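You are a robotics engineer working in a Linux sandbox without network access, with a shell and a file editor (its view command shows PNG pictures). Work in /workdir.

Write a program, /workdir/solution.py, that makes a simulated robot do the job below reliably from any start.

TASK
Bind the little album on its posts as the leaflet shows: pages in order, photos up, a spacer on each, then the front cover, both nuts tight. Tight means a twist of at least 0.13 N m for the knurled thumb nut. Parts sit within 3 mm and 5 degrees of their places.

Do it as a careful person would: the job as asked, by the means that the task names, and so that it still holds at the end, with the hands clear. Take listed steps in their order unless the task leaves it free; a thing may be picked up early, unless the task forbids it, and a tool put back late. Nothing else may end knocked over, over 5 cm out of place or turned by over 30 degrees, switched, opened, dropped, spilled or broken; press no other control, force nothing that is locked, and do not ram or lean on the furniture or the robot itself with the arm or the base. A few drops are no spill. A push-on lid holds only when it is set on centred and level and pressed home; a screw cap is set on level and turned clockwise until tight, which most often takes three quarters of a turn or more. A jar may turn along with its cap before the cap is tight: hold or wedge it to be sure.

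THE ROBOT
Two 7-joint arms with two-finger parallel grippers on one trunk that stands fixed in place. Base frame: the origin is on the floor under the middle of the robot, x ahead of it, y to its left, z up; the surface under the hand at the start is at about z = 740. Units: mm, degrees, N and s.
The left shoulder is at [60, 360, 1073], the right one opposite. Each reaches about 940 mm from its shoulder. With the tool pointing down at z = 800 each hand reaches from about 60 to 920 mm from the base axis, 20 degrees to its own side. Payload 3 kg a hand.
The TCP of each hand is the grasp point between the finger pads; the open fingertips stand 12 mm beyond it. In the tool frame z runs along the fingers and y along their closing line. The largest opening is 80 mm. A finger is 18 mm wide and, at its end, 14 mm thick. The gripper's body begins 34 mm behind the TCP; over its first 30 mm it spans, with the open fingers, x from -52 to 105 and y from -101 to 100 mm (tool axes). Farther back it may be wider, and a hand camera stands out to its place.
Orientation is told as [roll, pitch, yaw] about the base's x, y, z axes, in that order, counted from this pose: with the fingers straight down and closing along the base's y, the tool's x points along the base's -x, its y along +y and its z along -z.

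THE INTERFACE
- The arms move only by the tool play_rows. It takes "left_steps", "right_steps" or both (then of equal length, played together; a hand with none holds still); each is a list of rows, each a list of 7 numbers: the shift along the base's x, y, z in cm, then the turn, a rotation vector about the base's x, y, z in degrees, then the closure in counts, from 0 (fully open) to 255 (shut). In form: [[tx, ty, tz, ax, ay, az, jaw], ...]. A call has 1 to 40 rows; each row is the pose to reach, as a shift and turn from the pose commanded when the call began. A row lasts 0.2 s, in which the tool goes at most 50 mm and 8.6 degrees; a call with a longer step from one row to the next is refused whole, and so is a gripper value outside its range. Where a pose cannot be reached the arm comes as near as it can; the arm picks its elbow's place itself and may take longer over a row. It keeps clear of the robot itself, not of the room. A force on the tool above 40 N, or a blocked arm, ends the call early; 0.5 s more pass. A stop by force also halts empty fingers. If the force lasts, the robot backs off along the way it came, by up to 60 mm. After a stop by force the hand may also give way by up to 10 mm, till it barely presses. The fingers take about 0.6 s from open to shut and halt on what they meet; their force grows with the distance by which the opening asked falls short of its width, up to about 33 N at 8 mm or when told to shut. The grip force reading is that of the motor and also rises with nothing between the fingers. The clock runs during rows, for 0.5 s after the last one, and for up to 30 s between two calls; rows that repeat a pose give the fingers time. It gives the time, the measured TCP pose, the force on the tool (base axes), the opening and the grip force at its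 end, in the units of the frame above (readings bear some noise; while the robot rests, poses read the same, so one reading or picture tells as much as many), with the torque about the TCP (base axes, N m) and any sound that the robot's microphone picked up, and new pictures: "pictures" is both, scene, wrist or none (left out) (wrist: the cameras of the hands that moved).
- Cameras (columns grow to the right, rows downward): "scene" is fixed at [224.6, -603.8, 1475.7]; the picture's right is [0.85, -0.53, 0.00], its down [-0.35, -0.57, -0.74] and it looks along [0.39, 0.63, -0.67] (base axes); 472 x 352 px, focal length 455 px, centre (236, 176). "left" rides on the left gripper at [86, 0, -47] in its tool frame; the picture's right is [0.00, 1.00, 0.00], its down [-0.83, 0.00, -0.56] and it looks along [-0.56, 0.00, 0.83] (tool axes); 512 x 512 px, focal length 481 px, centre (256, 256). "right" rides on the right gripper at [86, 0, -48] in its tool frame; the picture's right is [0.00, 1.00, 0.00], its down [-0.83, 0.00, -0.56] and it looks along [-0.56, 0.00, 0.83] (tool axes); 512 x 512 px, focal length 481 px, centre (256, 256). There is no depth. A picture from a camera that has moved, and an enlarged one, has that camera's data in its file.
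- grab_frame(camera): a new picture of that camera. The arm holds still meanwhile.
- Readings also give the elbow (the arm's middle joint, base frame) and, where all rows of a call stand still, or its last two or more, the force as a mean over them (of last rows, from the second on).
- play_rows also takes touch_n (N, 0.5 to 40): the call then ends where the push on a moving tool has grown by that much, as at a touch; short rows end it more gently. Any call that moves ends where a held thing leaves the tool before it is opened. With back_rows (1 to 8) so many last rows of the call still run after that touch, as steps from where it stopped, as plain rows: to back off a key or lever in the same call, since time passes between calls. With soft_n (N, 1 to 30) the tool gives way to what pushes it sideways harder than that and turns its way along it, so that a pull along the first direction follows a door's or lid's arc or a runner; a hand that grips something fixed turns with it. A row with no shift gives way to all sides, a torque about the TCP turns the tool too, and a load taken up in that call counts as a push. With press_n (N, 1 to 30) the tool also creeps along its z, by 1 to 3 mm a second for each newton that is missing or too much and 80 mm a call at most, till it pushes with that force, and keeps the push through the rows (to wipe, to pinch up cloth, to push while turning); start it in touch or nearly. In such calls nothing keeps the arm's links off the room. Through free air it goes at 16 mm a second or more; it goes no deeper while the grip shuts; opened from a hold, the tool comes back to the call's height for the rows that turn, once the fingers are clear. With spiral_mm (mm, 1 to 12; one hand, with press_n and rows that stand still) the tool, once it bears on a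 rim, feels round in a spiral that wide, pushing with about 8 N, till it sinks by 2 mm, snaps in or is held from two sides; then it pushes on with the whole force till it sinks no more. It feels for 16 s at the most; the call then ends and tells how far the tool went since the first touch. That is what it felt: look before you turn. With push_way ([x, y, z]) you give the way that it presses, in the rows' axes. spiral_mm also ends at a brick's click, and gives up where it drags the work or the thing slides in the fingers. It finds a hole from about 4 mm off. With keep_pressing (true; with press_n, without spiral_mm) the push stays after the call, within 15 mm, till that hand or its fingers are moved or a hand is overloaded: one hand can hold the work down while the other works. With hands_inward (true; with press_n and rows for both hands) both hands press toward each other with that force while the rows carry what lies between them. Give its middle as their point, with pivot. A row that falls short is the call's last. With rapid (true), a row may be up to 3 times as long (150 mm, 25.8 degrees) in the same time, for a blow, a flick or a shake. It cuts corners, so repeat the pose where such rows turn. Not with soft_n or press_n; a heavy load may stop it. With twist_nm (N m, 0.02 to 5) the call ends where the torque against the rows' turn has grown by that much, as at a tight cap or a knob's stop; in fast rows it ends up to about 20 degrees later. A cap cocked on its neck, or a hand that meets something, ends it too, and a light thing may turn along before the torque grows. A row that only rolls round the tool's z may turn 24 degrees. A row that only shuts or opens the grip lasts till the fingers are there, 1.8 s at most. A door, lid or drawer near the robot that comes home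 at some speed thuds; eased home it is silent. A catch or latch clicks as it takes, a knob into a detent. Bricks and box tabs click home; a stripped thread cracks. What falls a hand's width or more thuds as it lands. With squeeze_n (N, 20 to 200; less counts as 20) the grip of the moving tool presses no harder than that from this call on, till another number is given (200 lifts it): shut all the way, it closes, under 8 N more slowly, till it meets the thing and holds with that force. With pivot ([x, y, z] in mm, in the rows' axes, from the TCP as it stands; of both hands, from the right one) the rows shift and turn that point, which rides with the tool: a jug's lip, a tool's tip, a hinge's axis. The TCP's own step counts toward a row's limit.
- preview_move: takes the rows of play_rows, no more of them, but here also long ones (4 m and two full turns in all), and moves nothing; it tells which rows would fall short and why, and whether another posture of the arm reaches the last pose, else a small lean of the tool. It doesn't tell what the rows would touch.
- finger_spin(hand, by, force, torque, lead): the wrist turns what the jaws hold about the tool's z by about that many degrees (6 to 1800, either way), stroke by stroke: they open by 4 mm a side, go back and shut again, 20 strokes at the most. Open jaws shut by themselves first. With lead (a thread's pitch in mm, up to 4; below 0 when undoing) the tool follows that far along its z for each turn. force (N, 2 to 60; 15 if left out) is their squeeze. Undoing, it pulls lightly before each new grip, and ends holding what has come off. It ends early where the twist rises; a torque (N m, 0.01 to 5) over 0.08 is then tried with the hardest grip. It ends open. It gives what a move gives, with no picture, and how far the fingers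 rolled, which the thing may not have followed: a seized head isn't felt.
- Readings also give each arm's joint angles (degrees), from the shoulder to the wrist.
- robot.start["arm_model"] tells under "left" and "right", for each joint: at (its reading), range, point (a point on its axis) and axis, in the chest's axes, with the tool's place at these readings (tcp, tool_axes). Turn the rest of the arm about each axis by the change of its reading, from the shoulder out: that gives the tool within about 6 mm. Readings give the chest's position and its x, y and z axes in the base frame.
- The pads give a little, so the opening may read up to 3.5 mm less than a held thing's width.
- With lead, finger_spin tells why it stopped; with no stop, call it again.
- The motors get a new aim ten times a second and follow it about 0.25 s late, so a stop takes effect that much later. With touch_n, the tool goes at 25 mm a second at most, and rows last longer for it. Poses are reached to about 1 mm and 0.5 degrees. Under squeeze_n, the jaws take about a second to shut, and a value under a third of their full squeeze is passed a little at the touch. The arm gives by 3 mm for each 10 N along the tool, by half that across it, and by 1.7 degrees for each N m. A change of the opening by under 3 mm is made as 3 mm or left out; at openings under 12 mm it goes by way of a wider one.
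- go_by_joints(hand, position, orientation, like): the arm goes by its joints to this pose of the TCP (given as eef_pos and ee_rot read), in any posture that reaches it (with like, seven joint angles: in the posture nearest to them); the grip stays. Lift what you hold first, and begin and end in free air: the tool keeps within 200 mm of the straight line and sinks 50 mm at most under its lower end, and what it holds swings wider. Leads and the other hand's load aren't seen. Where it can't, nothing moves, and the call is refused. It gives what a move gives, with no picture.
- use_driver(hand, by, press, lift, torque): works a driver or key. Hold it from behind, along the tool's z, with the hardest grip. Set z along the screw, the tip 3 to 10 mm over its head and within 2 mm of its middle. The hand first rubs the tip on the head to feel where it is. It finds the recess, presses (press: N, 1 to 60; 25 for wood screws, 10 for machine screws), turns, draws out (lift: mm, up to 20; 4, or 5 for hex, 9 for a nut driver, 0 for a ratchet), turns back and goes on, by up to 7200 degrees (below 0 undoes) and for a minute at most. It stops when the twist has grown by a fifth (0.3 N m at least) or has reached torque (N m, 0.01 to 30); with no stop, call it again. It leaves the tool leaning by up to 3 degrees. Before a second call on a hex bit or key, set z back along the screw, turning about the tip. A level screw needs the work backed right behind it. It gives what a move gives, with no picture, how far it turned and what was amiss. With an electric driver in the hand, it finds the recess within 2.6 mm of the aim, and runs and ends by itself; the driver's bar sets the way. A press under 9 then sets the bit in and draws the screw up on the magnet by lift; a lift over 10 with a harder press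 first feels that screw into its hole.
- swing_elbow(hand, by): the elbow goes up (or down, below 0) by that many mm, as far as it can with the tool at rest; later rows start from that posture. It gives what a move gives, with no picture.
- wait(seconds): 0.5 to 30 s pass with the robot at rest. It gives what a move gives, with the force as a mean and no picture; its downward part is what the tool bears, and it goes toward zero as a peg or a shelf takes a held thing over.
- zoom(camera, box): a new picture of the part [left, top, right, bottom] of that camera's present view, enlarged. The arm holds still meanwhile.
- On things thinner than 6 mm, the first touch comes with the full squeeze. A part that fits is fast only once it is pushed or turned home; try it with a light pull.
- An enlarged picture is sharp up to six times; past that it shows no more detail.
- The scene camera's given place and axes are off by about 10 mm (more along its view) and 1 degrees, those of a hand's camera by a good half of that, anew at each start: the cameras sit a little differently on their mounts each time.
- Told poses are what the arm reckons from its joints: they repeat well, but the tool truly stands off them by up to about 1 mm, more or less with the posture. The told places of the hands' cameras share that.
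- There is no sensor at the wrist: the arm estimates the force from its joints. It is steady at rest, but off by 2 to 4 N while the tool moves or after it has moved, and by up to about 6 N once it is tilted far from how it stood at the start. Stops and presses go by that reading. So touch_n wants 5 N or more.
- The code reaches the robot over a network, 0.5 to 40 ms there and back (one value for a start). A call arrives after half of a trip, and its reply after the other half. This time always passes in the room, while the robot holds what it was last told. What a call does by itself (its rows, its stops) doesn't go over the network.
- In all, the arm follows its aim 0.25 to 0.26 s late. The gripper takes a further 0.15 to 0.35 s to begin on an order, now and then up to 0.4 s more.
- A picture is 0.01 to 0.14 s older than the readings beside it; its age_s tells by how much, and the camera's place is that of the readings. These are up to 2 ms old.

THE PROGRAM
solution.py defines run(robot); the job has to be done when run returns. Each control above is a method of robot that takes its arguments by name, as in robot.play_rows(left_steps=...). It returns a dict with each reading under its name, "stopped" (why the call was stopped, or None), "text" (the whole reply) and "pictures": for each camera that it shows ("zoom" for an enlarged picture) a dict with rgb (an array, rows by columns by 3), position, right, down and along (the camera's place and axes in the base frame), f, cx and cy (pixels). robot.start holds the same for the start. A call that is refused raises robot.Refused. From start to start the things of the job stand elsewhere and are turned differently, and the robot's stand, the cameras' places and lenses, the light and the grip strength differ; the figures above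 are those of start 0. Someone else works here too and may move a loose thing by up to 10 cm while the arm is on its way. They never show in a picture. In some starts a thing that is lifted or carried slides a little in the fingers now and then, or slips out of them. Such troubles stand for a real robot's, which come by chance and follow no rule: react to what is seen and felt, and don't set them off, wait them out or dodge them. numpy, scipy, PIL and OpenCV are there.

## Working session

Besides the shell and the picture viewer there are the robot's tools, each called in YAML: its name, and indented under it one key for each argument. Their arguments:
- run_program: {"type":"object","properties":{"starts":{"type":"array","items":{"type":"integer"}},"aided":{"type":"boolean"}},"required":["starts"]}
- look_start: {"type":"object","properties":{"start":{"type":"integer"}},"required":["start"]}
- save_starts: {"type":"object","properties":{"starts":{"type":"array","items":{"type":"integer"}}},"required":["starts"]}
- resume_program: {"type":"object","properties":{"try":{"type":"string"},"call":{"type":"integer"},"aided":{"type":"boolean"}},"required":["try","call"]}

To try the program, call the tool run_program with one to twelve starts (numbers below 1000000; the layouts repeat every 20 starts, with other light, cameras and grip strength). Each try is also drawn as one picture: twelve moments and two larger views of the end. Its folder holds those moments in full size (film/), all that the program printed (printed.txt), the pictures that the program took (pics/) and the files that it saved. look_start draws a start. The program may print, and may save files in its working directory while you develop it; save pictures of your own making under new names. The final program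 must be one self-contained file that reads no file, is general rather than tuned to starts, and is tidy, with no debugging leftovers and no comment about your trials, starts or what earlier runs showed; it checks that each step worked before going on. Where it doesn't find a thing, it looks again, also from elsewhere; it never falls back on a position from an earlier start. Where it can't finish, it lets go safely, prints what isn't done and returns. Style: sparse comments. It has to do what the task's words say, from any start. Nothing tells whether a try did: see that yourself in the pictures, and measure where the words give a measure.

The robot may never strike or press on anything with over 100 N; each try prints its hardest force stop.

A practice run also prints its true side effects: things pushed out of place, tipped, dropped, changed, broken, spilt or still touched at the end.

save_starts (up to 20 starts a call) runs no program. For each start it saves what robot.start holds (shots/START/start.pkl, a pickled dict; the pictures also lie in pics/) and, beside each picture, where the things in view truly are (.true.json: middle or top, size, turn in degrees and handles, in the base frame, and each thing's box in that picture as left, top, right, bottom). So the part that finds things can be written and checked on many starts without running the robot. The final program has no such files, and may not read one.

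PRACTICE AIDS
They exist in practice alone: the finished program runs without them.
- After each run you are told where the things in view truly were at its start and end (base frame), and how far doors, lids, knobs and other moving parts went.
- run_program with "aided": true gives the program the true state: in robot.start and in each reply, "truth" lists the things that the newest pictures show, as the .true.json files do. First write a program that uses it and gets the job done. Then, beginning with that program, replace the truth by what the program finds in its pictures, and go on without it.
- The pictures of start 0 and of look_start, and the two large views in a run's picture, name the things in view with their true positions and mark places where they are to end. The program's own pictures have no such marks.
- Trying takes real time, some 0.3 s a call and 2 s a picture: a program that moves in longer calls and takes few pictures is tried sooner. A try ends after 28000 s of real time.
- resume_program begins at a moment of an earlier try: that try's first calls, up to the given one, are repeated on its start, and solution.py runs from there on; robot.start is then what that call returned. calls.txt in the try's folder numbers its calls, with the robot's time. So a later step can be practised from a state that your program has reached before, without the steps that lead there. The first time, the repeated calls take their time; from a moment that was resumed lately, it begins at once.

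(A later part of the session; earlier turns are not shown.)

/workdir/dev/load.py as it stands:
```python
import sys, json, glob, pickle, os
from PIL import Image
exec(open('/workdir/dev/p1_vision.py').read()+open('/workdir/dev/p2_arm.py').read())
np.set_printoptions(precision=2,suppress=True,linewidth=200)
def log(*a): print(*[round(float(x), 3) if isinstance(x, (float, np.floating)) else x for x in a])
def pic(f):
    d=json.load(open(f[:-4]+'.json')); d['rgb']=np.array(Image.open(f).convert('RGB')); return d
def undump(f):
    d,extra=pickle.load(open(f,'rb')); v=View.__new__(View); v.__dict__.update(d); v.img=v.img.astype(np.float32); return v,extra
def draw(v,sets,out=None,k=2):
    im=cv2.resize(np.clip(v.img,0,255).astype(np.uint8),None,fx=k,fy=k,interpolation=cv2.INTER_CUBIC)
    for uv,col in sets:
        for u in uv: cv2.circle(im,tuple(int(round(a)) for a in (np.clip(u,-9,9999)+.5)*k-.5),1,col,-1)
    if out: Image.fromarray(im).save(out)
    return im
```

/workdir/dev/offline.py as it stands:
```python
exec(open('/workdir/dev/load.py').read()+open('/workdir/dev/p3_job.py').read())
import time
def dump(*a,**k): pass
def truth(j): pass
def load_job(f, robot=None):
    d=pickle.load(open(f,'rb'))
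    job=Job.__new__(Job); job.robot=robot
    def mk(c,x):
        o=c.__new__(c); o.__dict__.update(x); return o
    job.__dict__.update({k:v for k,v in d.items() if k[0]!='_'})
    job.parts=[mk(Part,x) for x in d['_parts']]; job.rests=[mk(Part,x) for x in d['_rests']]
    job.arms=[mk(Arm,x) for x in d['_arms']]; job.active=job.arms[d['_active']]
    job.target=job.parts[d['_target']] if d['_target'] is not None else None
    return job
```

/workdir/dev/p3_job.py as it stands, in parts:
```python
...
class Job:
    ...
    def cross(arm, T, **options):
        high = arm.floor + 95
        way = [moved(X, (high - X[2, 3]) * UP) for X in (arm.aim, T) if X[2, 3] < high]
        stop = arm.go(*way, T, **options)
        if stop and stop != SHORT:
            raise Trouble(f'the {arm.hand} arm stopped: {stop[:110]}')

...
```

```bash
cd /workdir; sed -n 1560,1890p solution.py
```

```text
        raise Trouble('the nut does not get tight')

    def tighten(self, nut, post):
        """Runs a nut down its post, makes it tight and notes its twist."""
        arm, G, half = self.turner(post)
        advance, end = PITCH * half / 180, pose(R=turn(UP, -half)) @ G
        T = pose(np.r_[apply(arm.album, [post, hole_y('back'), 0])[:2], nut.T[2, 3]])
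        last = np.inf
        while True:
            nut.T = T = self.nut_on_post(arm, T, end)
            gap = T[2, 3] - arm.album[2, 3] - self.height - 0.4
            if gap < 2 and post not in self.twists:
                self.invert(arm, nut)
                raise Trouble('the nut slid down its post without taking the thread, and was turned over')
            self.twists[post] = 0.0
            if gap < 0.8 or gap > last - 0.5:
                break
            last = gap
            for _ in range(int(min(gap, 3.2) / advance) + 1):
                self.stroke(arm, T, G, half)
                T = moved(T, -advance * UP)
        if gap > 3:
            raise Trouble('the nut does not run down its post')
        self.twists[post] = self.turn_home(arm, T, G, half)
        self.let_go(arm, 'nut')

    def stand_up(self, nut):
        """Takes a nut that lies on its side to a free spot. Where the grip allows, it is turned till it tips upright."""
        centre, bearing = apply(nut.T, NUT_H / 2 * UP), np.degrees(np.arctan2(nut.T[1, 2], nut.T[0, 2]))
        options = []
        for arm in self.arms:
            points = self.obstacles(arm, nut)
            for yaw, lean, aside in itertools.product(range(0, 360, 90), (-18, -12, -6, 0, 12, 24, 36), (0, 12, -12)):
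                R = turn(UP, bearing + yaw + aside) @ turn([0, 1, 0], lean) @ DOWN
                T, size = pose(centre - 8.5 * R[:, 2], R), NUT_H if yaw % 180 else 2 * NUT_R
                swing = 0 if yaw % 180 or 0 <= lean < 24 else 36 - lean if lean < 0 else -20 - lean
                if room_under(T, size + 2, size + 12, points, arm.floor) > 0.3:
                    cost = self.strain(arm, T) + 5 * self.repeats(T) + 0.1 * (abs(aside) - abs(swing)) + 0.06 * max(0, lean)
                    options.append((cost, arm, T, size, lean + swing))
        cost, arm, grip, size, lean = min(options, key=lambda option: option[0], default=[np.inf] * 5)
        if cost > 8:
            return False
        self.futile.append(grip)
        points, options = self.obstacles(arm, nut), []
        for place in self.places(arm, nut):
            T = place @ pose(12 * UP, turn([0, 1, 0], lean) @ DOWN) @ pose(-8.5 * UP)
            lift = max(0, 0.5 - room_under(T, size, size + 12, points, arm.floor))
            options.append((self.strain(arm, T) + lift + 0.5 * (1 - T[:3, 1] @ grip[:3, 1]), moved(T, lift * UP)))
        cost, end = min(options, key=lambda option: option[0], default=(np.inf, None))
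        if cost == np.inf:
            raise Trouble('there is no room to stand the nut up')
        self.freshen(arm)
        arm.jaw = arm.counts(size + 12)
        self.travel(arm, moved(grip, 40 * UP))
        view = arm.look()
        T, fit = fit_part([view], 'nut', nut.T, (3, 3, 3, 5, 5, 0.1), COARSE[1:])
        if fit < 0.4:
            raise Trouble('the nut is not where it was')
        arm.go(moved(grip, (apply(T, NUT_H / 2 * UP) - centre) * [1, 1, 0]), speed=6, touch_n=8)
        arm.set_jaw(0, 5)
        if arm.width < NUT_H - 4:
            raise Trouble('the nut is not in the fingers')
        self.held = inv(arm.tool) @ T
        self.carry(arm, nut, moved(end, 10 * UP))
        arm.go(end, speed=4, touch_n=6)
        nut.T = pose(apply(end, 8.5 * UP) * [1, 1, 0] + arm.floor * UP)
        self.let_go(arm, 'nut')
        return True

    def choose(self, parts, post):
        """The best (part, arm, grip, place) to go on with. With a place, the part is first to be laid there."""
        cost, best = 25, (min(parts, key=lambda part: part.T[0, 3]), None, None, None)
        for part in parts:
            option = self.plan(part, post, cost, direct=part.kind in COUNTS)
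            if option[1]:
                cost, best = option[0], (part, *option[1:], None)
        for part in parts:
            option = self.relay(part, cost) if cost > EASY and part.kind in COUNTS and post is None else (cost, None)
            if option[1]:
                cost, best = option[0], (part, *option[1:])
        return best

    def fetch(self, kind, post):
        """Picks a part of this kind so that it can go to the album. One that was lost or disturbed goes first."""
        for _ in range(8):
            parts = [part for part in self.parts if part.kind.split()[0] == kind]
            if not parts:
                raise Trouble(f'no {name_of(kind)} is in sight')
            part, arm, G, place = self.choose([self.target] if self.target in parts else parts, post)
            self.target = part
            on_side = kind == 'nut' and tilt(part.T) > 45
            if arm and not on_side:
                if not self.approach(arm, part, G, width_of(kind) + 12):
                    continue
                self.pick(arm, part)
                if part.kind != kind:
                    if apply(inv(self.held), TIPS * UP)[2] < -2 and abs(self.held[2, 1]) < 0.1:
                        self.turn_over(arm, part)
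                    self.put_back(self.active, part)
                elif place is None:
                    return arm, part
                else:
                    self.set_down(arm, part, place)
                continue
            arm, G = self.straddle(part) if self.on_rests(part) else (None, None)
            if arm:
                if self.approach(arm, part, G, 80):
                    self.draw_in(arm, part)
                continue
            if not (on_side and self.stand_up(part)):
                self.shove(part)
            if not self.search(part, post):
                raise Trouble(f'the {name_of(kind)} is not where it was moved to')
        raise Trouble(f'the {name_of(kind)} could not be picked up')

    # Recovering

    def put_back(self, arm, part):
        """Lays a held part in the nearest free place, or else where it was taken from."""
        here, size, points = arm.tool @ self.held, width_of(part.kind), self.obstacles(arm, part)
        if np.linalg.norm((here - self.album)[:2, 3]) < 110:
            self.move(arm, moved(arm.aim, max(0, self.album[2, 3] + POST_TOP + 14 - here[2, 3]) * UP), speed=8)

        def cost(T):
            cramped = max(0, -room_under(T @ inv(self.held), size, size + 10, points, arm.floor))
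            return np.linalg.norm((T - here)[:3, 3]) + 150 * (1 - T[:3, 0] @ here[:3, 0]) + 30 * cramped

        places = [T for T in self.places(arm, part) if arm.reaches(T @ inv(self.held))]
        self.set_down(arm, part, min(places, key=cost, default=level(part.T)), look=False)

    def free_hand(self):
        """Leaves the working hand empty, open and above everything. Says whether a part was laid down."""
        arm, part, laid = self.active, self.target, False
        if self.held is not None:
            arm.set_jaw(0, 3)
        if self.held is not None and arm.width > 2.5:
            with contextlib.suppress(Trouble):
                self.put_back(arm, part)
                laid = True
        if self.held is not None:
            part.T = level(arm.tool @ self.held, arm.floor)
            self.held = None
        if part is not None and arm.width < width_of(part.kind) + 8:
            arm.set_jaw(width_of(part.kind) + 10)
        arm.go(arm.within_reach(moved(arm.aim, max(0, arm.floor + 110 - arm.aim[2, 3]) * UP)), speed=15)
        return laid

    def look_round(self, arm, spot, yaws):
        """Pictures of a spot on the board, from different sides."""
        arm.jaw = arm.counts(80)
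        views = []
        for R in map(attitude, yaws):
            T = arm.within_reach(pose([spot[0], spot[1], arm.floor + 230] + 60 * R[:, 0], R))
            if R[0, 0] < 0 or arm.reaches(T):
                self.travel(arm, T, hold=2)
                views.append(arm.look())
        return views

    @staticmethod
    def guesses(views, kind, around, floor, thorough):
        """Rough poses of a part that may lie anyhow near a place, as (score, face, pose)."""
        faces = (kind, UNDERSIDE[kind]) if kind in UNDERSIDE else (kind,)
        flips = [pose(R=turn(UP, a)) for a in (0, 180)[:len(faces)]]
        found = [T for view in views for T in quads(view, kind) if kind != 'nut' and -15 < T[2, 3] - floor < 90]
        for face in faces if thorough else ():
            seeds = [T for _, T in spot_parts(views[0], face, around[:3, 3], 150, floor + 5, 4, 3.0, 0.12)]
            if kind == 'nut':
                hunts = [(seed, (30, 30, 32, 0, 0, 0), 4000) for seed in seeds + [around]]
            else:
                hunts = [(seed @ flip, (35, 35, 32, 65, 35, 12), 8000)
                         for seed in seeds for flip in flips[:1 + (face == kind)]]
                hunts.append((around, (45, 45, 32, 65, 45, 180), 20000))
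            for seed, spread, count in hunts:
                for score, T in hunt(views, face, level(seed, floor + 30), spread, count, 3):
                    if kind == 'nut':
                        lying = [turn(UP, a) @ turn([0, 1, 0], 90) for a in range(0, 180, 20)]
                        yield from ((score, kind, T @ pose(NUT_H / 2 * (UP - R[:, 2]), R)) for R in [np.eye(3)] + lying)
                    elif score > 0.35:
                        found.append(T)
        for i, T in enumerate(found if kind != 'nut' else ()):
            if all(np.abs(untwist(inv(other) @ T)).max() > 6 for other in found[:i]):
                for face, flip in itertools.product(faces, flips):
                    score, X = hunt(views, face, T @ flip, (6, 6, 10, 10, 6, 4), 200, 1)[0]
                    yield score, face, X

    def search(self, part, post, shift=(0, 0)):
        """Looks for a part in any pose around where it was last known. Says whether it was found."""
        around, kind = moved(part.T, [*shift, 0]), part.kind.split()[0]
        arm = min(self.arms, key=lambda arm: np.linalg.norm(arm.shoulder[:2] - around[:2, 3]) - 40 * (arm is self.active))
        known = [other.T[:3, 3] for other in self.parts if other is not part and other.kind == kind]
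        known += [tip for x, tip in zip((-HOLE_X, HOLE_X), self.post_tips(self.album)) if kind == 'nut' and x != post]

        def fresh(T):
            x, y, z = apply(inv(self.album), T[:3, 3])
            buried = abs(x) < 60 and abs(y) < 26 and z < self.height - 3.5
            return not buried and y < 160 and all(np.linalg.norm(T[:3, 3] - p) > 14 for p in known)

        best, views = (0.0, None, None), []
        for effort, yaws in enumerate(((0, -60, 60), (), (120, -120))[:2 + (shift == (0, 0))]):
            views += self.look_round(arm, around[:3, 3], yaws)
            for score, face, T in sorted(self.guesses(views, kind, around, arm.floor, effort), key=lambda guess: -guess[0]):
                facing = [view for view in views if kind == 'nut' or unit(view.eye - T[:3, 3]) @ T[:3, 2] > 0.25]
                if len(facing) > 1 and score > 0.4 and score + 1 > best[0] and fresh(T):
                    T, fit = fit_part(facing, face, T, (8, 8, 8, 8, 8, 8), COARSE[kind == 'nut':])
                    if fit > 0.45 and score + fit > best[0] and fresh(T):
                        best = (score + fit, face, T)
            if best[0] > (0 if effort else 1.4):
                part.kind, part.T = best[1:]
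                if kind == 'nut' and tilt(part.T) < 15:
                    part.T = pose(apply(part.T, NUT_H / 2 * UP) - NUT_H / 2 * UP)
                break
        return best[1] is not None

    def on_posts(self, part, post):
        """Whether a part's holes are round the posts."""
        xs = (post,) if part.kind == 'nut' else (-HOLE_X, HOLE_X)
        holes = apply(inv(self.album) @ part.T, [(0 if part.kind == 'nut' else x, hole_y(part.kind), 0) for x in xs])
        off = np.abs(holes[np.argsort(holes[:, 0])] - [(x, hole_y('back'), 0) for x in xs])
        facing = part.kind in ('spacer', 'nut') or part.T[:3, 0] @ self.album[:3, 0] > 0
        return facing and off[:, :2].max() < 3 and off[:, 2].max() < POST_TOP - 1.5

    def recover(self, kind, post, attempt):
        """Finds out where things are after a mishap. Gives the part if it has come to sit on the posts."""
        laid, part = self.free_hand(), self.target
        if post in self.twists:
            self.look_over()
        if self.doubt:
            self.doubt = False
            self.find_posts(self.active)
        if laid:
            return None
        found = part is not None and self.search(part, post)
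        if found and part.kind == kind and self.on_posts(part, post):
            return part
        if not found or attempt % 3 == 0:
            self.survey([(0, 0), (60, 70), (-60, -70)][attempt % 3], [part] * found)
        for shift in ((-90, 0), (0, 150), (0, -150), (90, 0)) if part in self.parts and not found else ():
            if self.search(part, post, shift):
                break
        return None

    def bring(self, kind, post):
        arm, part = self.fetch(kind, post)
        if kind == 'nut':
            self.set_nut(arm, part, post)
        else:
            self.thread(arm, part)
        return part

    def add(self, kind, post=None):
        """Puts the next part on the posts, and tries again after a mishap."""
        for attempt in range(10):
            try:
                part = attempt and self.recover(kind, post, attempt) or self.bring(kind, post)
                if kind == 'nut':
                    self.tighten(part, post)
                else:
                    self.settle(part)
                break
            except Trouble as trouble:
                print(f'Trying again: {trouble}.')
        else:
            raise Trouble(f'the {name_of(kind)} could not be put on')
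        self.parts.remove(part)
        self.stack.append(kind)
        self.height += thickness_of(kind) * (kind != 'nut')
        self.target, self.futile = None, []
        return part

    def retighten(self, nut, post):
        for _ in range(3):
            try:
                return self.tighten(nut, post)
            except Trouble as trouble:
                print(f'Trying again: {trouble}.')
                self.free_hand()
        raise Trouble('the first nut could not be checked once the second was tight')

    def look_over(self):
        """Lifts the hand well clear, and checks that the closed album is still in its place."""
        for back in (190, 130):
            view = self.overview(self.active, self.cover.T[0, 3] - back, self.cover.T[1, 3])
            T, fit = fit_part([view], 'cover', self.cover.T, (8, 8, 1, 1, 1, 4))
            if fit > 0.4 and np.abs(untwist(inv(self.cover.T) @ T)).max() < 5:
                return
        raise Trouble('the album is not seen in its place')

    def bind(self):
        for shift in ((0, 0), (80, 70), (-80, -70)):
            self.survey(shift)
            if self.album is not None and len(self.parts) > 8:
                break
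        else:
            raise Trouble('the album or its parts are not in sight')
        near, far = sorted(self.arms, key=lambda arm: np.linalg.norm(arm.shoulder - self.album[:3, 3]))
        pages = self.read_leaflet(self.arms[0])
        for arm in self.arms:
            self.calibrate(arm)
        self.survey()
        self.rests = [Part(part.kind, level(part.T, near.floor + REST_HIGH)) for part in self.parts if part.kind != 'nut']
        for arm in (near, far):
            self.find_posts(arm)
        for page in pages:
            self.add(page)
            self.add('spacer')
        self.cover = self.add('cover')
        first = self.add('nut', -HOLE_X)
        self.add('nut', HOLE_X)
        self.retighten(first, -HOLE_X)
        self.look_over()


def run(robot):
    job = Job(robot)
    try:
        job.bind()
        print('The album is bound; the nuts hold against', ' and '.join(f'{t:.2f}' for t in job.twists.values()), 'N m.')
        if min(job.twists.values()) < TIGHT:
            print(f'Not sure: a nut was turned till the hardest grip slipped, but its twist read under {TIGHT} N m.')
    except Exception as trouble:
        missing = [name_of(kind) for kind in COUNTS for _ in range(COUNTS[kind] - job.stack.count(kind))]
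        print(f'Not done: {trouble}. Still to go on: {", ".join(missing) or "nothing"}.')
        if job.active:
            job.free_hand()
            with contextlib.suppress(Trouble):
                job.park(job.active)
```

```bash
cd /workdir; cat dev/piclist.py; cat dev/mont.py; python3 dev/piclist.py runs/044_start126 520 790 | head -70
```

```text
import glob,json,sys
d0=sys.argv[1]; t0=float(sys.argv[2]); t1=float(sys.argv[3]) if len(sys.argv)>3 else 1e9
calls=[l.split() for l in open(d0+'/calls.txt')]
g=[(int(c[0]),float(c[1])) for c in calls if c[3]=='grab_frame']
fs=sorted(glob.glob(d0+'/pics/*.png'),key=lambda f:int(f.split('/')[-1].split('_')[0]))
fs=[f for f in fs if not f.split('/')[-1].startswith('000')]
out=[]
for (n,t),f in zip(g,fs):
    if t0<t<t1:
        d=json.load(open(f[:-4]+'.json')) 
        p=d.get('position')
        out.append(f"c{n} {t:.0f}s {f.split('/')[-1][:-4]} {[round(x) for x in p]}")
print('; '.join(out))
import sys, cv2, numpy as np
# usage: mont.py cols dir n1 n2 ...
import glob
cols=int(sys.argv[1]); ims=[]
for n in sys.argv[3:]:
    f=n if '/' in n else sorted(glob.glob(f'{sys.argv[2]}/pics/{int(n):03d}_*.png'))[0]
    im=cv2.resize(cv2.imread(f),(384,384),interpolation=cv2.INTER_AREA); cv2.putText(im,f.split('/')[-3][4:]+' '+f.split('/')[-1],(4,14),0,.5,(0,255,255)); ims.append(im)
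while len(ims)%cols: ims.append(0*ims[0])
cv2.imwrite('/tmp/m.png',np.vstack([np.hstack(ims[i:i+cols]) for i in range(0,len(ims),cols)]))
c304 527s 343_right [853, -341, 908]; c306 528s 345_right [854, -336, 829]; c309 532s 348_right [854, -338, 810]; c312 540s 351_right [783, -124, 877]; c318 547s 357_right [783, -124, 862]; c321 552s 360_right [783, -125, 934]; c324 557s 364_right [639, -21, 1033]; c326 560s 366_right [710, 105, 1032]; c328 564s 368_right [711, -147, 1032]; c336 608s 377_right [567, -18, 1033]; c338 611s 379_right [640, 109, 1032]; c340 615s 381_right [640, -144, 1032]; c342 623s 384_right [773, -110, 962]; c344 625s 386_right [772, -105, 882]; c347 629s 389_right [773, -105, 862]; c350 631s 392_right [782, -106, 890]; c354 635s 396_right [782, -106, 868]; c357 639s 399_right [782, -106, 943]; c360 649s 402_left [584, 40, 902]; c362 650s 404_left [589, 39, 822]; c365 654s 407_left [590, 39, 802]; c368 659s 411_left [739, 96, 881]; c379 674s 422_left [772, 119, 891]; c421 772s 467_left [772, 119, 889]
```

```bash
cd /workdir; python3 dev/mont.py 4 runs/044_start126 351 357 360 364 366 377 379 384 389 392 396 399
```

```text
(no output)
```

View /tmp/m.png

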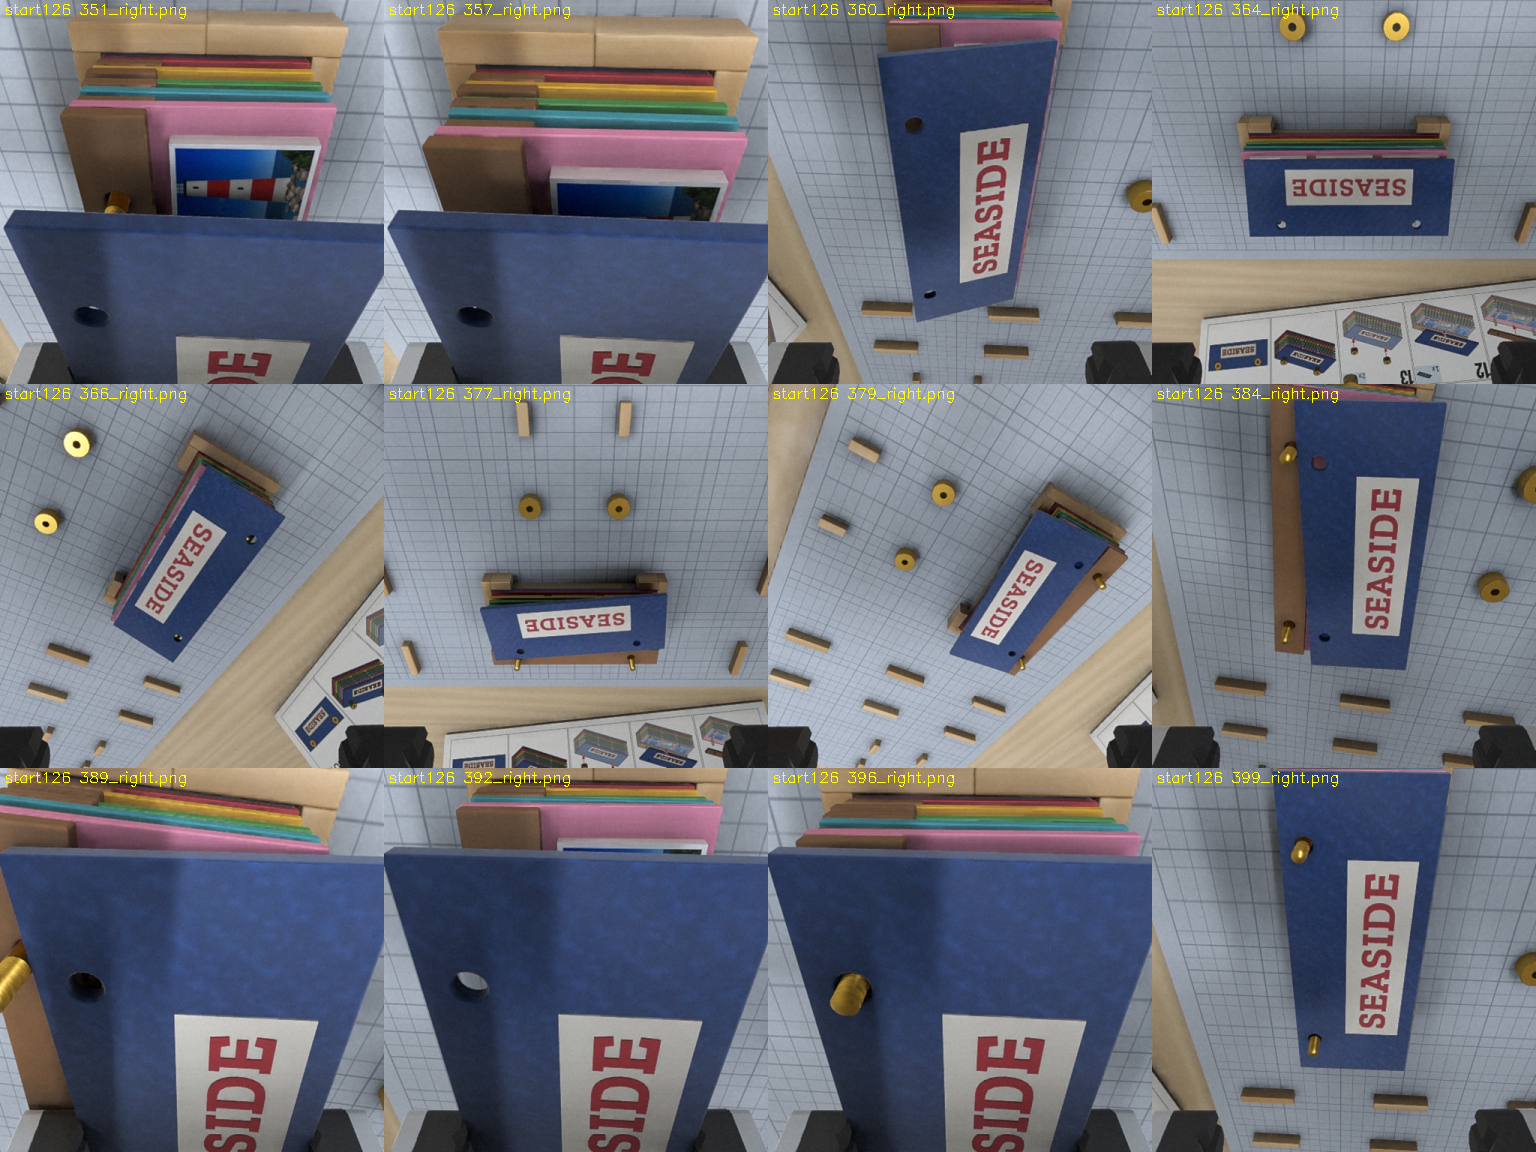

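```bash
cd /workdir; cat > dev/engage.py <<'EOF'
import glob,json,sys,cv2,numpy as np
for d0 in sorted(sum([glob.glob(f'runs/{r}_*') for r in sys.argv[1:]],[])):
    fs=sorted(glob.glob(d0+'/pics/*.json'),key=lambda f:int(f.split('/')[-1].split('_')[0]))
    fs=[f for f in fs if not f.split('/')[-1].startswith('000') and 'true' not in f]
    D=[json.load(open(f)) for f in fs]
    out=[]
    for i in range(len(fs)-1):
        a,b=np.array(D[i]['position']),np.array(D[i+1]['position'])
        if fs[i].split('_')[-1]==fs[i+1].split('_')[-1] and np.linalg.norm((a-b)[:2])<4 and 11<a[2]-b[2]<26 and 850<a[2]<925:
            im=cv2.imread(fs[i][:-5]+'.png').astype(float)[330:480,120:400].reshape(-1,3)
            m=np.median(im,0)
            prev=np.array(D[i-1]['position'])
            if m[0]>1.35*m[2] and m[0]>1.2*m[1] and np.linalg.norm((a-prev)[:2])>6:
                z=np.cross(D[i]['right'],D[i]['down'])
                tz=-0.5625*np.array(D[i]['down'])+0.8268*np.array(D[i]['along'])
                out.append(f"{fs[i].split('/')[-1][:-5]} in {a[2]-b[2]-14:.1f} lean {np.degrees(np.arccos(min(1,-tz[2]))):.0f}")
    print(d0[5:], int(d0.split('start')[1])%20, out)
EOF
python3 dev/engage.py 036 041 044
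```

```text
036_start65 5 ['170_left in 7.1 lean 2', '217_right in 6.8 lean 1', '264_left in 7.1 lean 2']
036_start66 6 ['087_right in 7.5 lean 7', '255_right in 7.1 lean 0']
036_start67 7 ['236_right in 7.5 lean 0']
036_start68 8 ['203_left in 8.6 lean 0', '246_right in -1.2 lean 0']
036_start69 9 ['089_right in 7.2 lean 0', '176_right in 7.4 lean 0', '216_right in 6.5 lean 1', '267_right in 7.2 lean 0']
036_start70 10 ['226_right in 7.1 lean 1']
036_start71 11 ['087_right in 6.8 lean 1', '131_left in 8.3 lean 0', '219_right in 6.8 lean 0', '261_left in 7.8 lean 1']
036_start72 12 ['255_right in 7.5 lean 1', '341_right in 4.6 lean 0']
036_start73 13 ['090_right in 7.1 lean 1', '226_right in 5.9 lean 1', '271_left in 7.8 lean 1']
036_start74 14 ['227_right in 8.8 lean 0', '275_left in 7.5 lean 0']
036_start75 15 ['224_right in 7.2 lean 1']
036_start76 16 ['230_right in 7.3 lean 0']
041_start106 6 ['213_right in 10.6 lean 1']
041_start77 17 ['089_right in 7.0 lean 1', '221_right in 7.7 lean 0']
041_start78 18 ['081_right in 7.4 lean 1', '123_left in 7.4 lean 1', '167_left in 6.5 lean 1', '212_right in 6.9 lean 1']
041_start79 19 ['176_left in 6.5 lean 0', '221_right in 7.5 lean 1', '265_left in 6.5 lean 0', '319_right in 4.1 lean 0']
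041_start80 0 ['087_right in 8.5 lean 0', '239_right in 6.6 lean 1']
041_start81 1 ['075_right in 7.7 lean 0', '255_right in 7.6 lean 1', '303_right in 6.9 lean 0', '384_right in 6.9 lean 1']
041_start82 2 ['234_right in 8.0 lean 1', '278_left in 7.6 lean 0']
041_start83 3 ['251_right in 7.4 lean 1', '295_left in 7.1 lean 1', '334_right in 2.7 lean 1']
041_start84 4 ['202_right in 5.8 lean 12', '244_right in 6.7 lean 1', '285_right in 7.8 lean 1']
041_start85 5 ['181_left in 7.3 lean 1', '227_right in 6.8 lean 1', '272_left in 7.9 lean 1']
041_start86 6 ['080_right in 6.3 lean 6', '218_left in 6.5 lean 9', '278_right in 7.4 lean 0', '380_right in 1.0 lean 7']
041_start87 7 ['243_right in 7.3 lean 0', '357_right in 3.1 lean 2']
044_start126 6 ['086_right in 7.8 lean 6', '206_left in 7.4 lean 12', '256_right in 6.9 lean 0', '351_right in 0.8 lean 6']
044_start88 8 ['238_left in 7.2 lean 1', '288_right in 7.2 lean 0', '332_left in 6.6 lean 1']
044_start89 9 ['215_right in 7.1 lean 0']
044_start90 10 ['215_right in 7.3 lean 1', '307_right in 4.2 lean 1']
044_start91 11 ['089_right in 7.0 lean 0', '242_right in 7.1 lean 0']
044_start92 12 ['081_right in 6.9 lean 0', '210_right in 7.4 lean 0', '254_right in 7.6 lean 0']
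044_start93 13 ['087_right in 7.4 lean 0', '129_left in 6.6 lean 1', '261_right in 7.6 lean 1', '309_left in 6.3 lean 1']
044_start94 14 ['081_right in 8.0 lean 0', '222_right in 7.2 lean 0']
044_start95 15 ['158_left in 7.2 lean 1', '222_left in 7.2 lean 1', '267_right in 4.2 lean 0', '311_left in 7.2 lean 1']
044_start96 16 ['129_left in 6.6 lean 1', '190_left in 6.5 lean 1', '235_right in 7.8 lean 0', '283_left in 5.8 lean 1']
044_start97 17 ['088_right in 7.4 lean 1', '129_left in 6.6 lean 1', '193_left in 7.2 lean 1', '236_right in 8.3 lean 1', '280_left in 7.1 lean 1']
044_start98 18 ['088_right in 7.1 lean 0', '236_right in 6.7 lean 1', '284_left in 6.8 lean 1']
```

```bash
cd /workdir; cat > dev/engage.py <<'EOF'
import glob,json,sys,cv2,numpy as np
for d0 in sorted(sum([glob.glob(f'runs/{r}_*') for r in sys.argv[1:]],[])):
    fs=sorted(glob.glob(d0+'/pics/*.json'),key=lambda f:int(f.split('/')[-1].split('_')[0]))
    fs=[f for f in fs if not f.split('/')[-1].startswith('000') and 'true' not in f]
    D=[json.load(open(f)) for f in fs]
    out=[]
    for i in range(1,len(fs)-1):
        a,b=np.array(D[i]['position']),np.array(D[i+1]['position'])
        prev=np.array(D[i-1]['position'])
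        if fs[i].split('_')[-1]==fs[i+1].split('_')[-1] and np.linalg.norm((a-b)[:2])<4 and 11<a[2]-b[2]<26 and 850<a[2]<925 and np.linalg.norm((a-prev)[:2])>6:
            tz=-0.5625*np.array(D[i]['down'])+0.8268*np.array(D[i]['along'])
            out.append(f"{a[2]-b[2]-14:.1f}/{np.degrees(np.arccos(min(1,-tz[2]))):.0f}")
    print(d0[5:], int(d0.split('start')[1])%20, len(out), ' '.join(out[-5:]))
EOF
python3 dev/engage.py 036 041 044
```

```text
036_start65 5 11 6.8/1 7.5/12 7.1/2 2.5/12 2.6/0
036_start66 6 11 7.1/0 7.7/18 7.8/6 4.2/12 3.1/7
036_start67 7 11 7.5/0 8.4/0 7.4/0 5.1/1 7.2/3
036_start68 8 12 -1.2/0 7.2/12 6.9/1 3.2/6 2.5/0
036_start69 9 11 6.5/1 7.4/0 7.2/0 4.3/1 3.0/1
036_start70 10 11 7.1/1 7.5/1 6.9/0 1.7/1 3.0/1
036_start71 11 11 6.8/0 6.6/0 7.8/1 4.1/0 4.0/0
036_start72 12 12 7.5/1 7.3/13 7.7/0 1.7/18 4.6/0
036_start73 13 11 5.9/1 7.6/0 7.8/1 5.2/0 3.4/1
036_start74 14 11 8.8/0 8.0/1 7.5/0 4.6/1 3.0/0
036_start75 15 11 7.2/1 8.4/1 7.6/0 4.7/0 4.5/0
036_start76 16 11 7.3/0 7.3/0 7.4/1 3.2/0 5.7/0
041_start106 6 10 5.6/19 10.6/1 7.0/6 2.4/13 2.7/6
041_start77 17 11 7.7/0 7.0/1 7.7/1 4.2/1 3.3/1
041_start78 18 11 6.9/1 8.1/1 4.5/1 4.3/0 4.1/0
041_start79 19 11 7.5/1 6.9/0 6.5/0 3.1/0 4.1/0
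041_start80 0 11 6.6/1 7.8/0 8.7/0 3.5/1 2.1/1
041_start81 1 14 8.3/0 7.2/0 6.9/1 3.9/1 3.7/2
041_start82 2 11 8.0/1 7.8/0 7.6/0 3.0/0 2.8/1
041_start83 3 11 7.4/1 7.4/1 7.1/1 3.9/0 2.7/1
041_start84 4 13 5.2/12 4.1/12 7.8/1 3.7/0 3.7/0
041_start85 5 11 6.8/1 7.2/12 7.9/1 2.1/12 3.0/0
041_start86 6 11 7.4/0 9.7/18 6.7/6 2.7/13 1.0/7
041_start87 7 11 7.3/0 8.0/1 7.8/18 3.5/1 3.1/2
044_start126 6 10 6.9/0 7.1/14 7.3/12 0.8/6 7.9/4
044_start88 8 13 7.2/0 7.4/12 6.6/1 2.4/12 3.8/1
044_start89 9 11 7.1/0 8.1/0 7.5/0 3.0/0 2.9/1
044_start90 10 11 7.3/1 6.4/0 7.5/1 2.8/1 4.2/1
044_start91 11 11 7.1/0 8.7/1 6.9/1 4.4/1 2.4/0
044_start92 12 10 7.4/0 7.5/12 7.6/0 1.6/18 3.7/0
044_start93 13 10 7.6/1 7.9/0 6.3/1 5.5/0 4.4/0
044_start94 14 11 7.2/0 7.9/1 7.3/0 4.6/0 3.8/0
044_start95 15 12 4.2/0 7.0/0 7.2/1 3.3/0 3.6/0
044_start96 16 11 7.8/0 7.2/0 5.8/1 4.6/0 4.0/1
044_start97 17 11 8.3/1 7.2/0 7.1/1 4.7/0 3.4/0
044_start98 18 11 6.7/1 8.3/0 6.8/1 4.5/0 2.3/1
```

```bash
cd /workdir; ls shots | tr '\n' ' '; sed -n 309,342p runs/044_start126/calls.txt | tr '\n' ';'; echo; cat dev/smoke.py | head -60; cat dev/debug.py | head -60; grep -n "def thread" -A32 dev/p3_job.py
```

```text
0 1 10 11 12 13 14 15 16 17 18 19 2 3 4 5 6 7 8 9 309 532.1 s grab_frame;310 533.4 s play_rows;311 540.4 s play_rows;312 540.5 s grab_frame;313 541.6 s play_rows;314 542.8 s play_rows;315 543.5 s play_rows;316 545.3 s play_rows;317 547.0 s play_rows;318 547.1 s grab_frame;319 549.6 s play_rows;320 551.6 s play_rows;321 551.6 s grab_frame;322 552.9 s play_rows;323 556.9 s play_rows;324 556.9 s grab_frame;325 559.9 s play_rows;326 559.9 s grab_frame;327 564.5 s play_rows;328 564.5 s grab_frame;329 584.4 s play_rows;330 588.3 s play_rows;331 596.9 s play_rows;332 598.2 s play_rows;333 600.6 s play_rows;334 605.9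 s play_rows;335 607.9 s play_rows;336 607.9 s grab_frame;337 610.9 s play_rows;338 610.9 s grab_frame;339 615.3 s play_rows;340 615.3 s grab_frame;341 622.7 s play_rows;342 622.8 s grab_frame;
exec(open('/workdir/dev/offline.py').read())
import glob
def mock(job):
    def play(self, path, **o):
        path = list(path); self.paths = getattr(self, 'paths', []) + [path]
        prev = self.aim
        for T in path:
            d = untwist(inv(prev) @ T)
            assert np.linalg.norm(d[:3]) < 50 and (np.linalg.norm(d[3:]) < 8.6 or o.get('rapid')), d
            prev = T
        self.aim = path[-1]; self.reading = moved(path[-1], -self.shift); self.reply = {'stopped': None, 't': 0, 'text': ''}
    Arm.play = play
    Arm.unwind = lambda self: None
    Job.in_hand = lambda self, arm, part: self.held
for st in ('1004', '1013', '1016', '1014'):
    f = sorted(glob.glob(f'runs/024_start{st}/state_*'), key=lambda s: float(s.split('_')[-1][:-4]))[0]
    job = load_job(f); job.futile = []; mock(job)
    job.parts = [p for p in job.parts if p is not job.target]
    for part in list(job.parts):
        if part.kind not in ('spacer', 'cover', 'green'): continue
        c, arm, G = job.plan(part)
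        if arm is None: print(st, part.kind, 'no direct'); continue
        arm.aim = moved(part.grasp(G), 12 * UP); job.held = inv(G); arm.paths = []; T0 = part.T
        job.thread(arm, part); part.T = T0
        P = np.array([apply(inv(arm.album), (T @ inv(G))[:3, 3]) for T in arm.paths[0]])
        print(st, part.kind, arm.hand, len(P), P[::max(1, len(P) // 7)].round().astype(int).tolist())
job = load_job(sorted(glob.glob('runs/024_start1005/state_*'))[-1]); job.futile = []
for _ in range(4):
    T = job.target.T; job.shove(job.target); job.target.T = T


import pickle as _pickle
np.set_printoptions(precision=2, suppress=True, linewidth=260, legacy='1.25')
_n = [0]
def log(*a):
    with open('log.txt', 'a') as f:
        print(*[round(float(x), 2) if isinstance(x, (float, np.floating)) else x for x in a], file=f)
def dump(name, view, **extra):
    _n[0] += 1
    d = dict(view.__dict__); d['img'] = np.clip(view.img, 0, 400).astype(np.float16)
    _pickle.dump((d, extra), open(f'v{_n[0]:03d}_{name}.pkl', 'wb'))
    with open('log.txt', 'a') as f:
        f.write(f'[{_n[0]}]')
def truth(job):
    r = job.robot.grab_frame(camera=job.active.hand)
    name = job.target and {'cover': 'front cover'}.get(job.target.kind.split()[0], job.target.kind.split()[0])
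    qs = [q for q in r.get('truth', []) if name and name in q['name']]
    for q in sorted(qs, key=lambda q: np.linalg.norm(np.array(q['centre']) - job.target.T[:3, 3]))[:1]:
        log('   true', q['name'], q.get('centre'), q.get('yaw'), q.get('tilt'))
def postmortem(job):
    arm = job.active
    log('  at', arm.tool[:3, 3], arm.width, arm.reply['t'], str(arm.reply['stopped'])[:200])
    t = job.robot.wait(seconds=1)['t']
    r = job.robot.grab_frame(camera=arm.hand)
    dump('fail', arm.view_of(r['pictures'][arm.hand]))
    name = job.target and {'cover': 'front cover'}.get(job.target.kind.split()[0], job.target.kind.split()[0])
    for q in r.get('truth', []):
        if name and name in q['name']:
            log('   truth', q['name'], q.get('centre'), q.get('yaw'), q.get('tilt'))
    d = {k: v for k, v in job.__dict__.items() if k not in ('robot', 'arms', 'active', 'parts', 'rests', 'target', 'stroke')}
    d['_parts'] = [p.__dict__ for p in job.parts]; d['_rests'] = [p.__dict__ for p in job.rests]
    d['_target'] = job.parts.index(job.target) if job.target in job.parts else None
    d['_active'] = job.arms.index(arm)
    d['_arms'] = [{k: v for k, v in a.__dict__.items() if k not in ('robot', 'reply')} for a in job.arms]
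    _pickle.dump(d, open(f'state_{t:.1f}.pkl', 'wb'))
    log(f'   state_{t:.1f}')
670:    def thread(self, arm, part):
671-        """Lowers a held page, spacer or cover over both posts and lets it go just above the stack."""
672-        kind, size = part.kind, width_of(part.kind)
673-        seats = self.seats(arm, kind)
674-        seat = seats[self.best_seat(arm, seats, inv(self.held), arm.aim)[1]]
675-        tips = moved(seat, (POST_TOP - self.height) * UP)
676-        holes = [(x, hole_y(kind), 0) for x in (-HOLE_X, HOLE_X)]
677-        # The way keeps off the narrow strip behind the album, from which a fallen part is hard to get back.
678-        x, y, _ = apply(inv(arm.album), (arm.aim @ self.held)[:3, 3])
679-        via = [pose(apply(arm.album, [k, (hole_y(kind) - hole_y('back')) / 2, 0]), seat[:3, :3]) @ inv(self.held)
680-               for k in (np.copysign(min(abs(x) - 100, 160), x), 0)]
681-        roundabout = y > 0 and abs(x) > 110 and all(arm.reaches(moved(X, z * UP)) for X in via for z in (0, 66))
682-        self.carry(arm, part, moved(tips, 14 * UP) @ inv(self.held), via if roundabout else ())
683-        for aside in (0, 0, 1.5, -1.5):
684-            H = self.in_hand(arm, part)
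685-            self.home_in(arm, tips @ pose([aside, 0, 2.5]) @ inv(H), apply(H, holes), 0.45)
686-            under = arm.album[2, 3] + self.height + PHOTO * (kind == 'spacer')
687-            drop = max(0, 1.0 - room_under(seat @ inv(H), size, size + 10, self.post_tips(arm.album), under))
688-            way = POST_TOP + 2.5 - self.height - drop
689-            start = arm.aim
690-            stop = arm.go(moved(start, -min(way, 10) * UP), speed=2.5, touch_n=8)
691-            slid = np.abs(apply(self.in_hand(arm, part), holes) - apply(H, holes)).max()
692-            log('  enter', stop and stop[:60], slid, drop, arm.force)
693-            if not stop and slid < 2:
694-                stop = way > 10 and arm.go(moved(start, -way * UP), speed=5, touch_n=12)
695-                left = (arm.tool @ self.held)[2, 3] - seat[2, 3]
696-                log('  down', stop and stop[:60], left, arm.force)
697-                if left < drop + 4:
698-                    break
699-            self.move(arm, moved(start, 10 * UP), speed=8)
700-        else:
701-            self.doubt = True
702-            raise Trouble(f'the {name_of(kind)} does not go on the posts')
```

```bash
cd /workdir; for f in runs/*/log.txt; do n=$(grep -c "  down" $f); if [ $n -ge 11 ]; then echo "$f: $(grep -E '  enter|  down' $f | tail -4 | sed 's/\[[0-9]*\]//g; s/  */ /g; s/stopped in row/ST/' | cut -c1-70 | tr '\n' '|')"; fi; done | tail -40; cat dev/offline.py | head -50
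```

```text
runs/017_start21/log.txt:  enter None 1.29 13.09 [-0.1 -1.1 0.5]| down False 13.99 [-0.1 -1.1 0.5]| enter None 0.3 11.05 [-0.8 -0.4 1.3]| down False 11.56 [-0.8 -0.4 1.3]|
runs/017_start24/log.txt:  enter None 1.5 13.22 [-1.1 -1. 0.3]| down False 14.07 [-1.1 -1. 0.3]| enter None 1.55 10.08 [-0.2 1. 1.4]| down False 9.39 [-0.2 1. 1.4]|
runs/017_start26/log.txt:  down False 14.9 [ 0.1 -0.1 -0.7]| enter None 4.03 11.49 [ 1.5 0. -0.6]| enter None 0.13 10.33 [ 1.4 -0.6 -0.9]| down False 9.9 [ 1.4 -0.6 -0.9]|
runs/017_start27/log.txt:  enter None 0.73 12.3 [-0.6 -0.4 -0.2]| down False 12.06 [-0.6 -0.4 -0.2]| enter None 0.09 8.04 [0.6 0.3 0. ]| down False 7.86 [0.6 0.3 0. ]|
runs/021_start21/log.txt:  enter None 0.51 13.1 [-1.2 -0.1 0. ]| down False 13.07 [-1.2 -0.1 0. ]| enter None 0.11 8.69 [-0.3 0.1 0.4]| down False 8.93 [-0.3 0.1 0.4]|
runs/021_start25/log.txt:  enter None 0.28 14.63 [ 1. 0.6 -0.4]| down False 14.62 [ 1. 0.6 -0.4]| enter None 0.23 9.67 [ 0.1 -0.3 0.3]| down False 9.65 [ 0.1 -0.3 0.3]|
runs/021_start26/log.txt:  enter None 0.24 13.12 [ 1.8 0.8 -1.8]| down False 13.4 [ 1.8 0.8 -1.8]| enter None 0.16 10.65 [ 1. -1.5 -1.3]| down False 10.83 [ 1. -1.5 -1.3]|
runs/021_start29/log.txt:  enter None 0.48 10.89 [2. 0.2 1. ]| down False 10.89 [2. 0.2 1. ]| enter None 0.05 9.65 [1.9 0.3 0.8]| down False 9.68 [1.9 0.3 0.8]|
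runs/023_start25/log.txt:  enter None 0.09 14.41 [-0.2 -1.4 0.2]| down False 14.85 [-0.2 -1.4 0.2]| enter None 0.16 10.09 [1.2 0.1 0.8]| down False 10.38 [1.2 0.1 0.8]|
runs/023_start30/log.txt:  enter None 0.56 13.09 [ 1.3 -0.7 -0.8]| down False 12.92 [ 1.3 -0.7 -0.8]| enter None 0.16 9.75 [ 1.7 -1.1 -0.4]| down False 9.99 [ 1.7 -1.1 -0.4]|
runs/023_start31/log.txt:  down False 12.2 [-1.2 0.4 -0.3]| enter None 2.27 10.37 [-0.7 1.4 -1. ]| enter None 0.06 8.32 [-1. 1.8 -0.1]| down False 8.34 [-1. 1.8 -0.1]|
runs/023_start32/log.txt:  enter None 0.09 15.0 [-1.8 0.2 0. ]| down False 14.63 [-1.8 0.2 0. ]| enter None 0.05 8.52 [3.1 1.8 0.1]| down False 8.96 [3.1 1.8 0.1]|
runs/024_start1004/log.txt:  enter None 0.14 6.6 [-2.2 -1.1 2. ]| down None 6.35 [-1.2 -1.1 1.1]| enter None 1.07 12.95 [-2. -1.5 3. ]| down False 13.82 [-2. -1.5 3. ]|
runs/024_start1013/log.txt:  enter None 0.45 12.48 [ 0.8 -0.4 -0.2]| down False 12.72 [ 0.8 -0.4 -0.2]| enter None 0.3 5.62 [-0.6 -0.1 2.4]| down None 6.08 [-0.8 0. 2.3]|
runs/024_start1017/log.txt:  enter None 0.08 14.47 [ 0.2 -0.5 -0.1]| down False 14.47 [ 0.2 -0.5 -0.1]| enter None 0.31 9.44 [0.6 0.9 1.3]| down False 9.79 [0.6 0.9 1.3]|
runs/024_start1019/log.txt:  enter None 1.13 9.91 [-1.9 1.9 3.3]| down None 10.03 [-1.9 1.9 3.2]| enter None 0.16 9.11 [ 1.6 0.1 -0.6]| down False 8.95 [ 1.6 0.1 -0.6]|
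runs/024_start2003/log.txt:  enter None 0.3 13.26 [-0.7 -0.3 0.9]| down False 13.58 [-0.7 -0.3 0.9]| enter None 0.12 10.27 [0.3 0.8 0.3]| down False 10.6 [0.3 0.8 0.3]|
runs/024_start2006/log.txt:  enter None 0.11 10.39 [0.9 0.3 5.5]| down False 13.61 [0.9 0.3 5.5]| enter None 0.4 10.44 [ 0.5 -0.2 0. ]| down False 10.14 [ 0.5 -0.2 0. ]|
runs/024_start2011/log.txt:  enter None 0.16 13.15 [0.4 0.2 0.5]| down False 12.95 [0.4 0.2 0.5]| enter None 0.05 10.55 [-0.1 0.2 0.9]| down False 10.59 [-0.1 0.2 0.9]|
runs/032_start1008/log.txt:  enter None 0.06 14.83 [-2.6 -0.2 0.7]| down False 15.25 [-2.6 -0.2 0.7]| enter None 0.18 9.34 [ 1.4 -1.3 1. ]| down False 9.51 [ 1.4 -1.3 1. ]|
runs/032_start1013/log.txt:  enter None 0.12 12.78 [ 0.7 -0.6 -0.9]| down False 12.74 [ 0.7 -0.6 -0.9]| enter None 0.19 9.52 [ 0.5 -0.5 1.3]| down False 9.08 [ 0.5 -0.5 1.3]|
runs/032_start1014/log.txt:  enter None 0.43 12.89 [0.9 0.5 1. ]| down False 12.61 [0.9 0.5 1. ]| enter None 0.14 10.89 [0.3 0.5 1.3]| down False 10.94 [0.3 0.5 1.3]|
runs/032_start1016/log.txt:  enter None 0.04 12.5 [-0.8 -1.8 2.6]| down False 13.21 [-0.8 -1.8 2.6]| enter None 0.15 10.88 [-0.3 0. 0.6]| down False 10.91 [-0.3 0. 0.6]|
runs/032_start1019/log.txt:  enter None 0.11 13.37 [0.8 0.3 0.1]| down False 13.87 [0.8 0.3 0.1]| enter None 0.32 9.58 [0. 0.5 0.6]| down False 9.7 [0. 0.5 0.6]|
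runs/032_start2000/log.txt:  enter None 0.47 10.92 [-0.2 -0.3 0.6]| down False 11.18 [-0.2 -0.3 0.6]| enter None 0.1 9.12 [-1.2 -0.4 1.8]| down False 9.35 [-1.2 -0.4 1.8]|
runs/032_start2003/log.txt:  enter None 0.42 13.11 [-1.1 -0.2 0.1]| down False 13.83 [-1.1 -0.2 0.1]| enter None 0.13 9.96 [-0.6 -0.9 0.4]| down False 9.98 [-0.6 -0.9 0.4]|
runs/032_start2006/log.txt:  enter None 0.27 14.65 [-0.5 1.5 -0.3]| down False 14.42 [-0.5 1.5 -0.3]| enter None 0.64 13.97 [1.4 0.3 0.3]| down False 13.57 [1.4 0.3 0.3]|
runs/032_start2011/log.txt:  enter None 0.19 12.9 [-0.8 0.7 0.6]| down False 12.69 [-0.8 0.7 0.6]| enter None 0.22 9.97 [1.1 1.9 0.9]| down False 10.11 [1.1 1.9 0.9]|
runs/035_start43/log.txt:  enter None 0.53 13.6 [0. 0.4 2.6]| down False 13.59 [0. 0.4 2.6]| enter None 0.44 9.16 [-0.9 0.6 1.1]| down False 9.72 [-0.9 0.6 1.1]|
runs/035_start44/log.txt:  enter None 0.07 11.94 [-0.7 -0.1 1.8]| down False 12.6 [-0.7 -0.1 1.8]| enter None 0.12 9.84 [-1.4 -0.2 1.1]| down False 9.19 [-1.4 -0.2 1.1]|
runs/035_start52/log.txt:  enter None 0.05 13.55 [ 0.2 -0.3 2.4]| down False 13.43 [ 0.2 -0.3 2.4]| enter None 0.05 10.75 [0.1 0.6 2.1]| down False 10.95 [0.1 0.6 2.1]|
runs/035_start53/log.txt:  enter None 0.62 13.72 [-2.2 -0.7 0.7]| down False 13.92 [-2.2 -0.7 0.7]| enter None 0.09 9.61 [0.9 0.7 1.7]| down False 9.89 [0.9 0.7 1.7]|
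runs/035_start54/log.txt:  enter None 0.04 13.53 [-1.5 -1.3 -0.9]| down False 13.85 [-1.5 -1.3 -0.9]| enter None 0.18 9.77 [0.4 0.3 1.5]| down False 9.44 [0.4 0.3 1.5]|
runs/035_start55/log.txt:  enter None 0.09 12.91 [-1.3 -1.7 2.4]| down False 13.66 [-1.3 -1.7 2.4]| enter None 0.14 9.6 [ 0.9 -0.3 1.2]| down False 9.53 [ 0.9 -0.3 1.2]|
runs/035_start56/log.txt:  enter None 0.26 12.5 [-0.8 0. 0.7]| down False 13.12 [-0.8 0. 0.7]| enter None 0.26 7.22 [1. 0.5 0.3]| down False 7.41 [1. 0.5 0.3]|
runs/035_start57/log.txt:  enter None 0.04 12.79 [-0.2 -0.6 1.9]| down False 12.98 [-0.2 -0.6 1.9]| enter None 0.12 10.49 [0.2 1. 2. ]| down False 10.32 [0.2 1. 2. ]|
runs/035_start58/log.txt:  enter None 0.06 13.49 [-1.1 -1.6 0.2]| down False 13.42 [-1.1 -1.6 0.2]| enter None 0.32 9.5 [1.1 0.9 0.9]| down False 10.35 [1.1 0.9 0.9]|
runs/035_start59/log.txt:  enter None 0.15 12.9 [0.1 0.3 1.3]| down False 13.26 [0.1 0.3 1.3]| enter None 0.27 9.54 [-0.8 0.7 0.6]| down False 9.08 [-0.8 0.7 0.6]|
runs/035_start61/log.txt:  enter None 0.17 13.11 [-0.8 -0.6 -0.4]| down False 13.48 [-0.8 -0.6 -0.4]| enter None 0.16 8.93 [ 0.6 -0.3 -0.7]| down False 9.18 [ 0.6 -0.3 -0.7]|
runs/035_start64/log.txt:  enter None 0.06 13.98 [-0.3 -0.2 -0.2]| down False 13.53 [-0.3 -0.2 -0.2]| enter None 1.29 11.15 [1. 0.8 0.5]| down False 11.23 [1. 0.8 0.5]|
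exec(open('/workdir/dev/load.py').read()+open('/workdir/dev/p3_job.py').read())
import time
def dump(*a,**k): pass
def truth(j): pass
def load_job(f, robot=None):
    d=pickle.load(open(f,'rb'))
    job=Job.__new__(Job); job.robot=robot
    def mk(c,x):
        o=c.__new__(c); o.__dict__.update(x); return o
    job.__dict__.update({k:v for k,v in d.items() if k[0]!='_'})
    job.parts=[mk(Part,x) for x in d['_parts']]; job.rests=[mk(Part,x) for x in d['_rests']]
    job.arms=[mk(Arm,x) for x in d['_arms']]; job.active=job.arms[d['_active']]
    job.target=job.parts[d['_target']] if d['_target'] is not None else None
    return job
```

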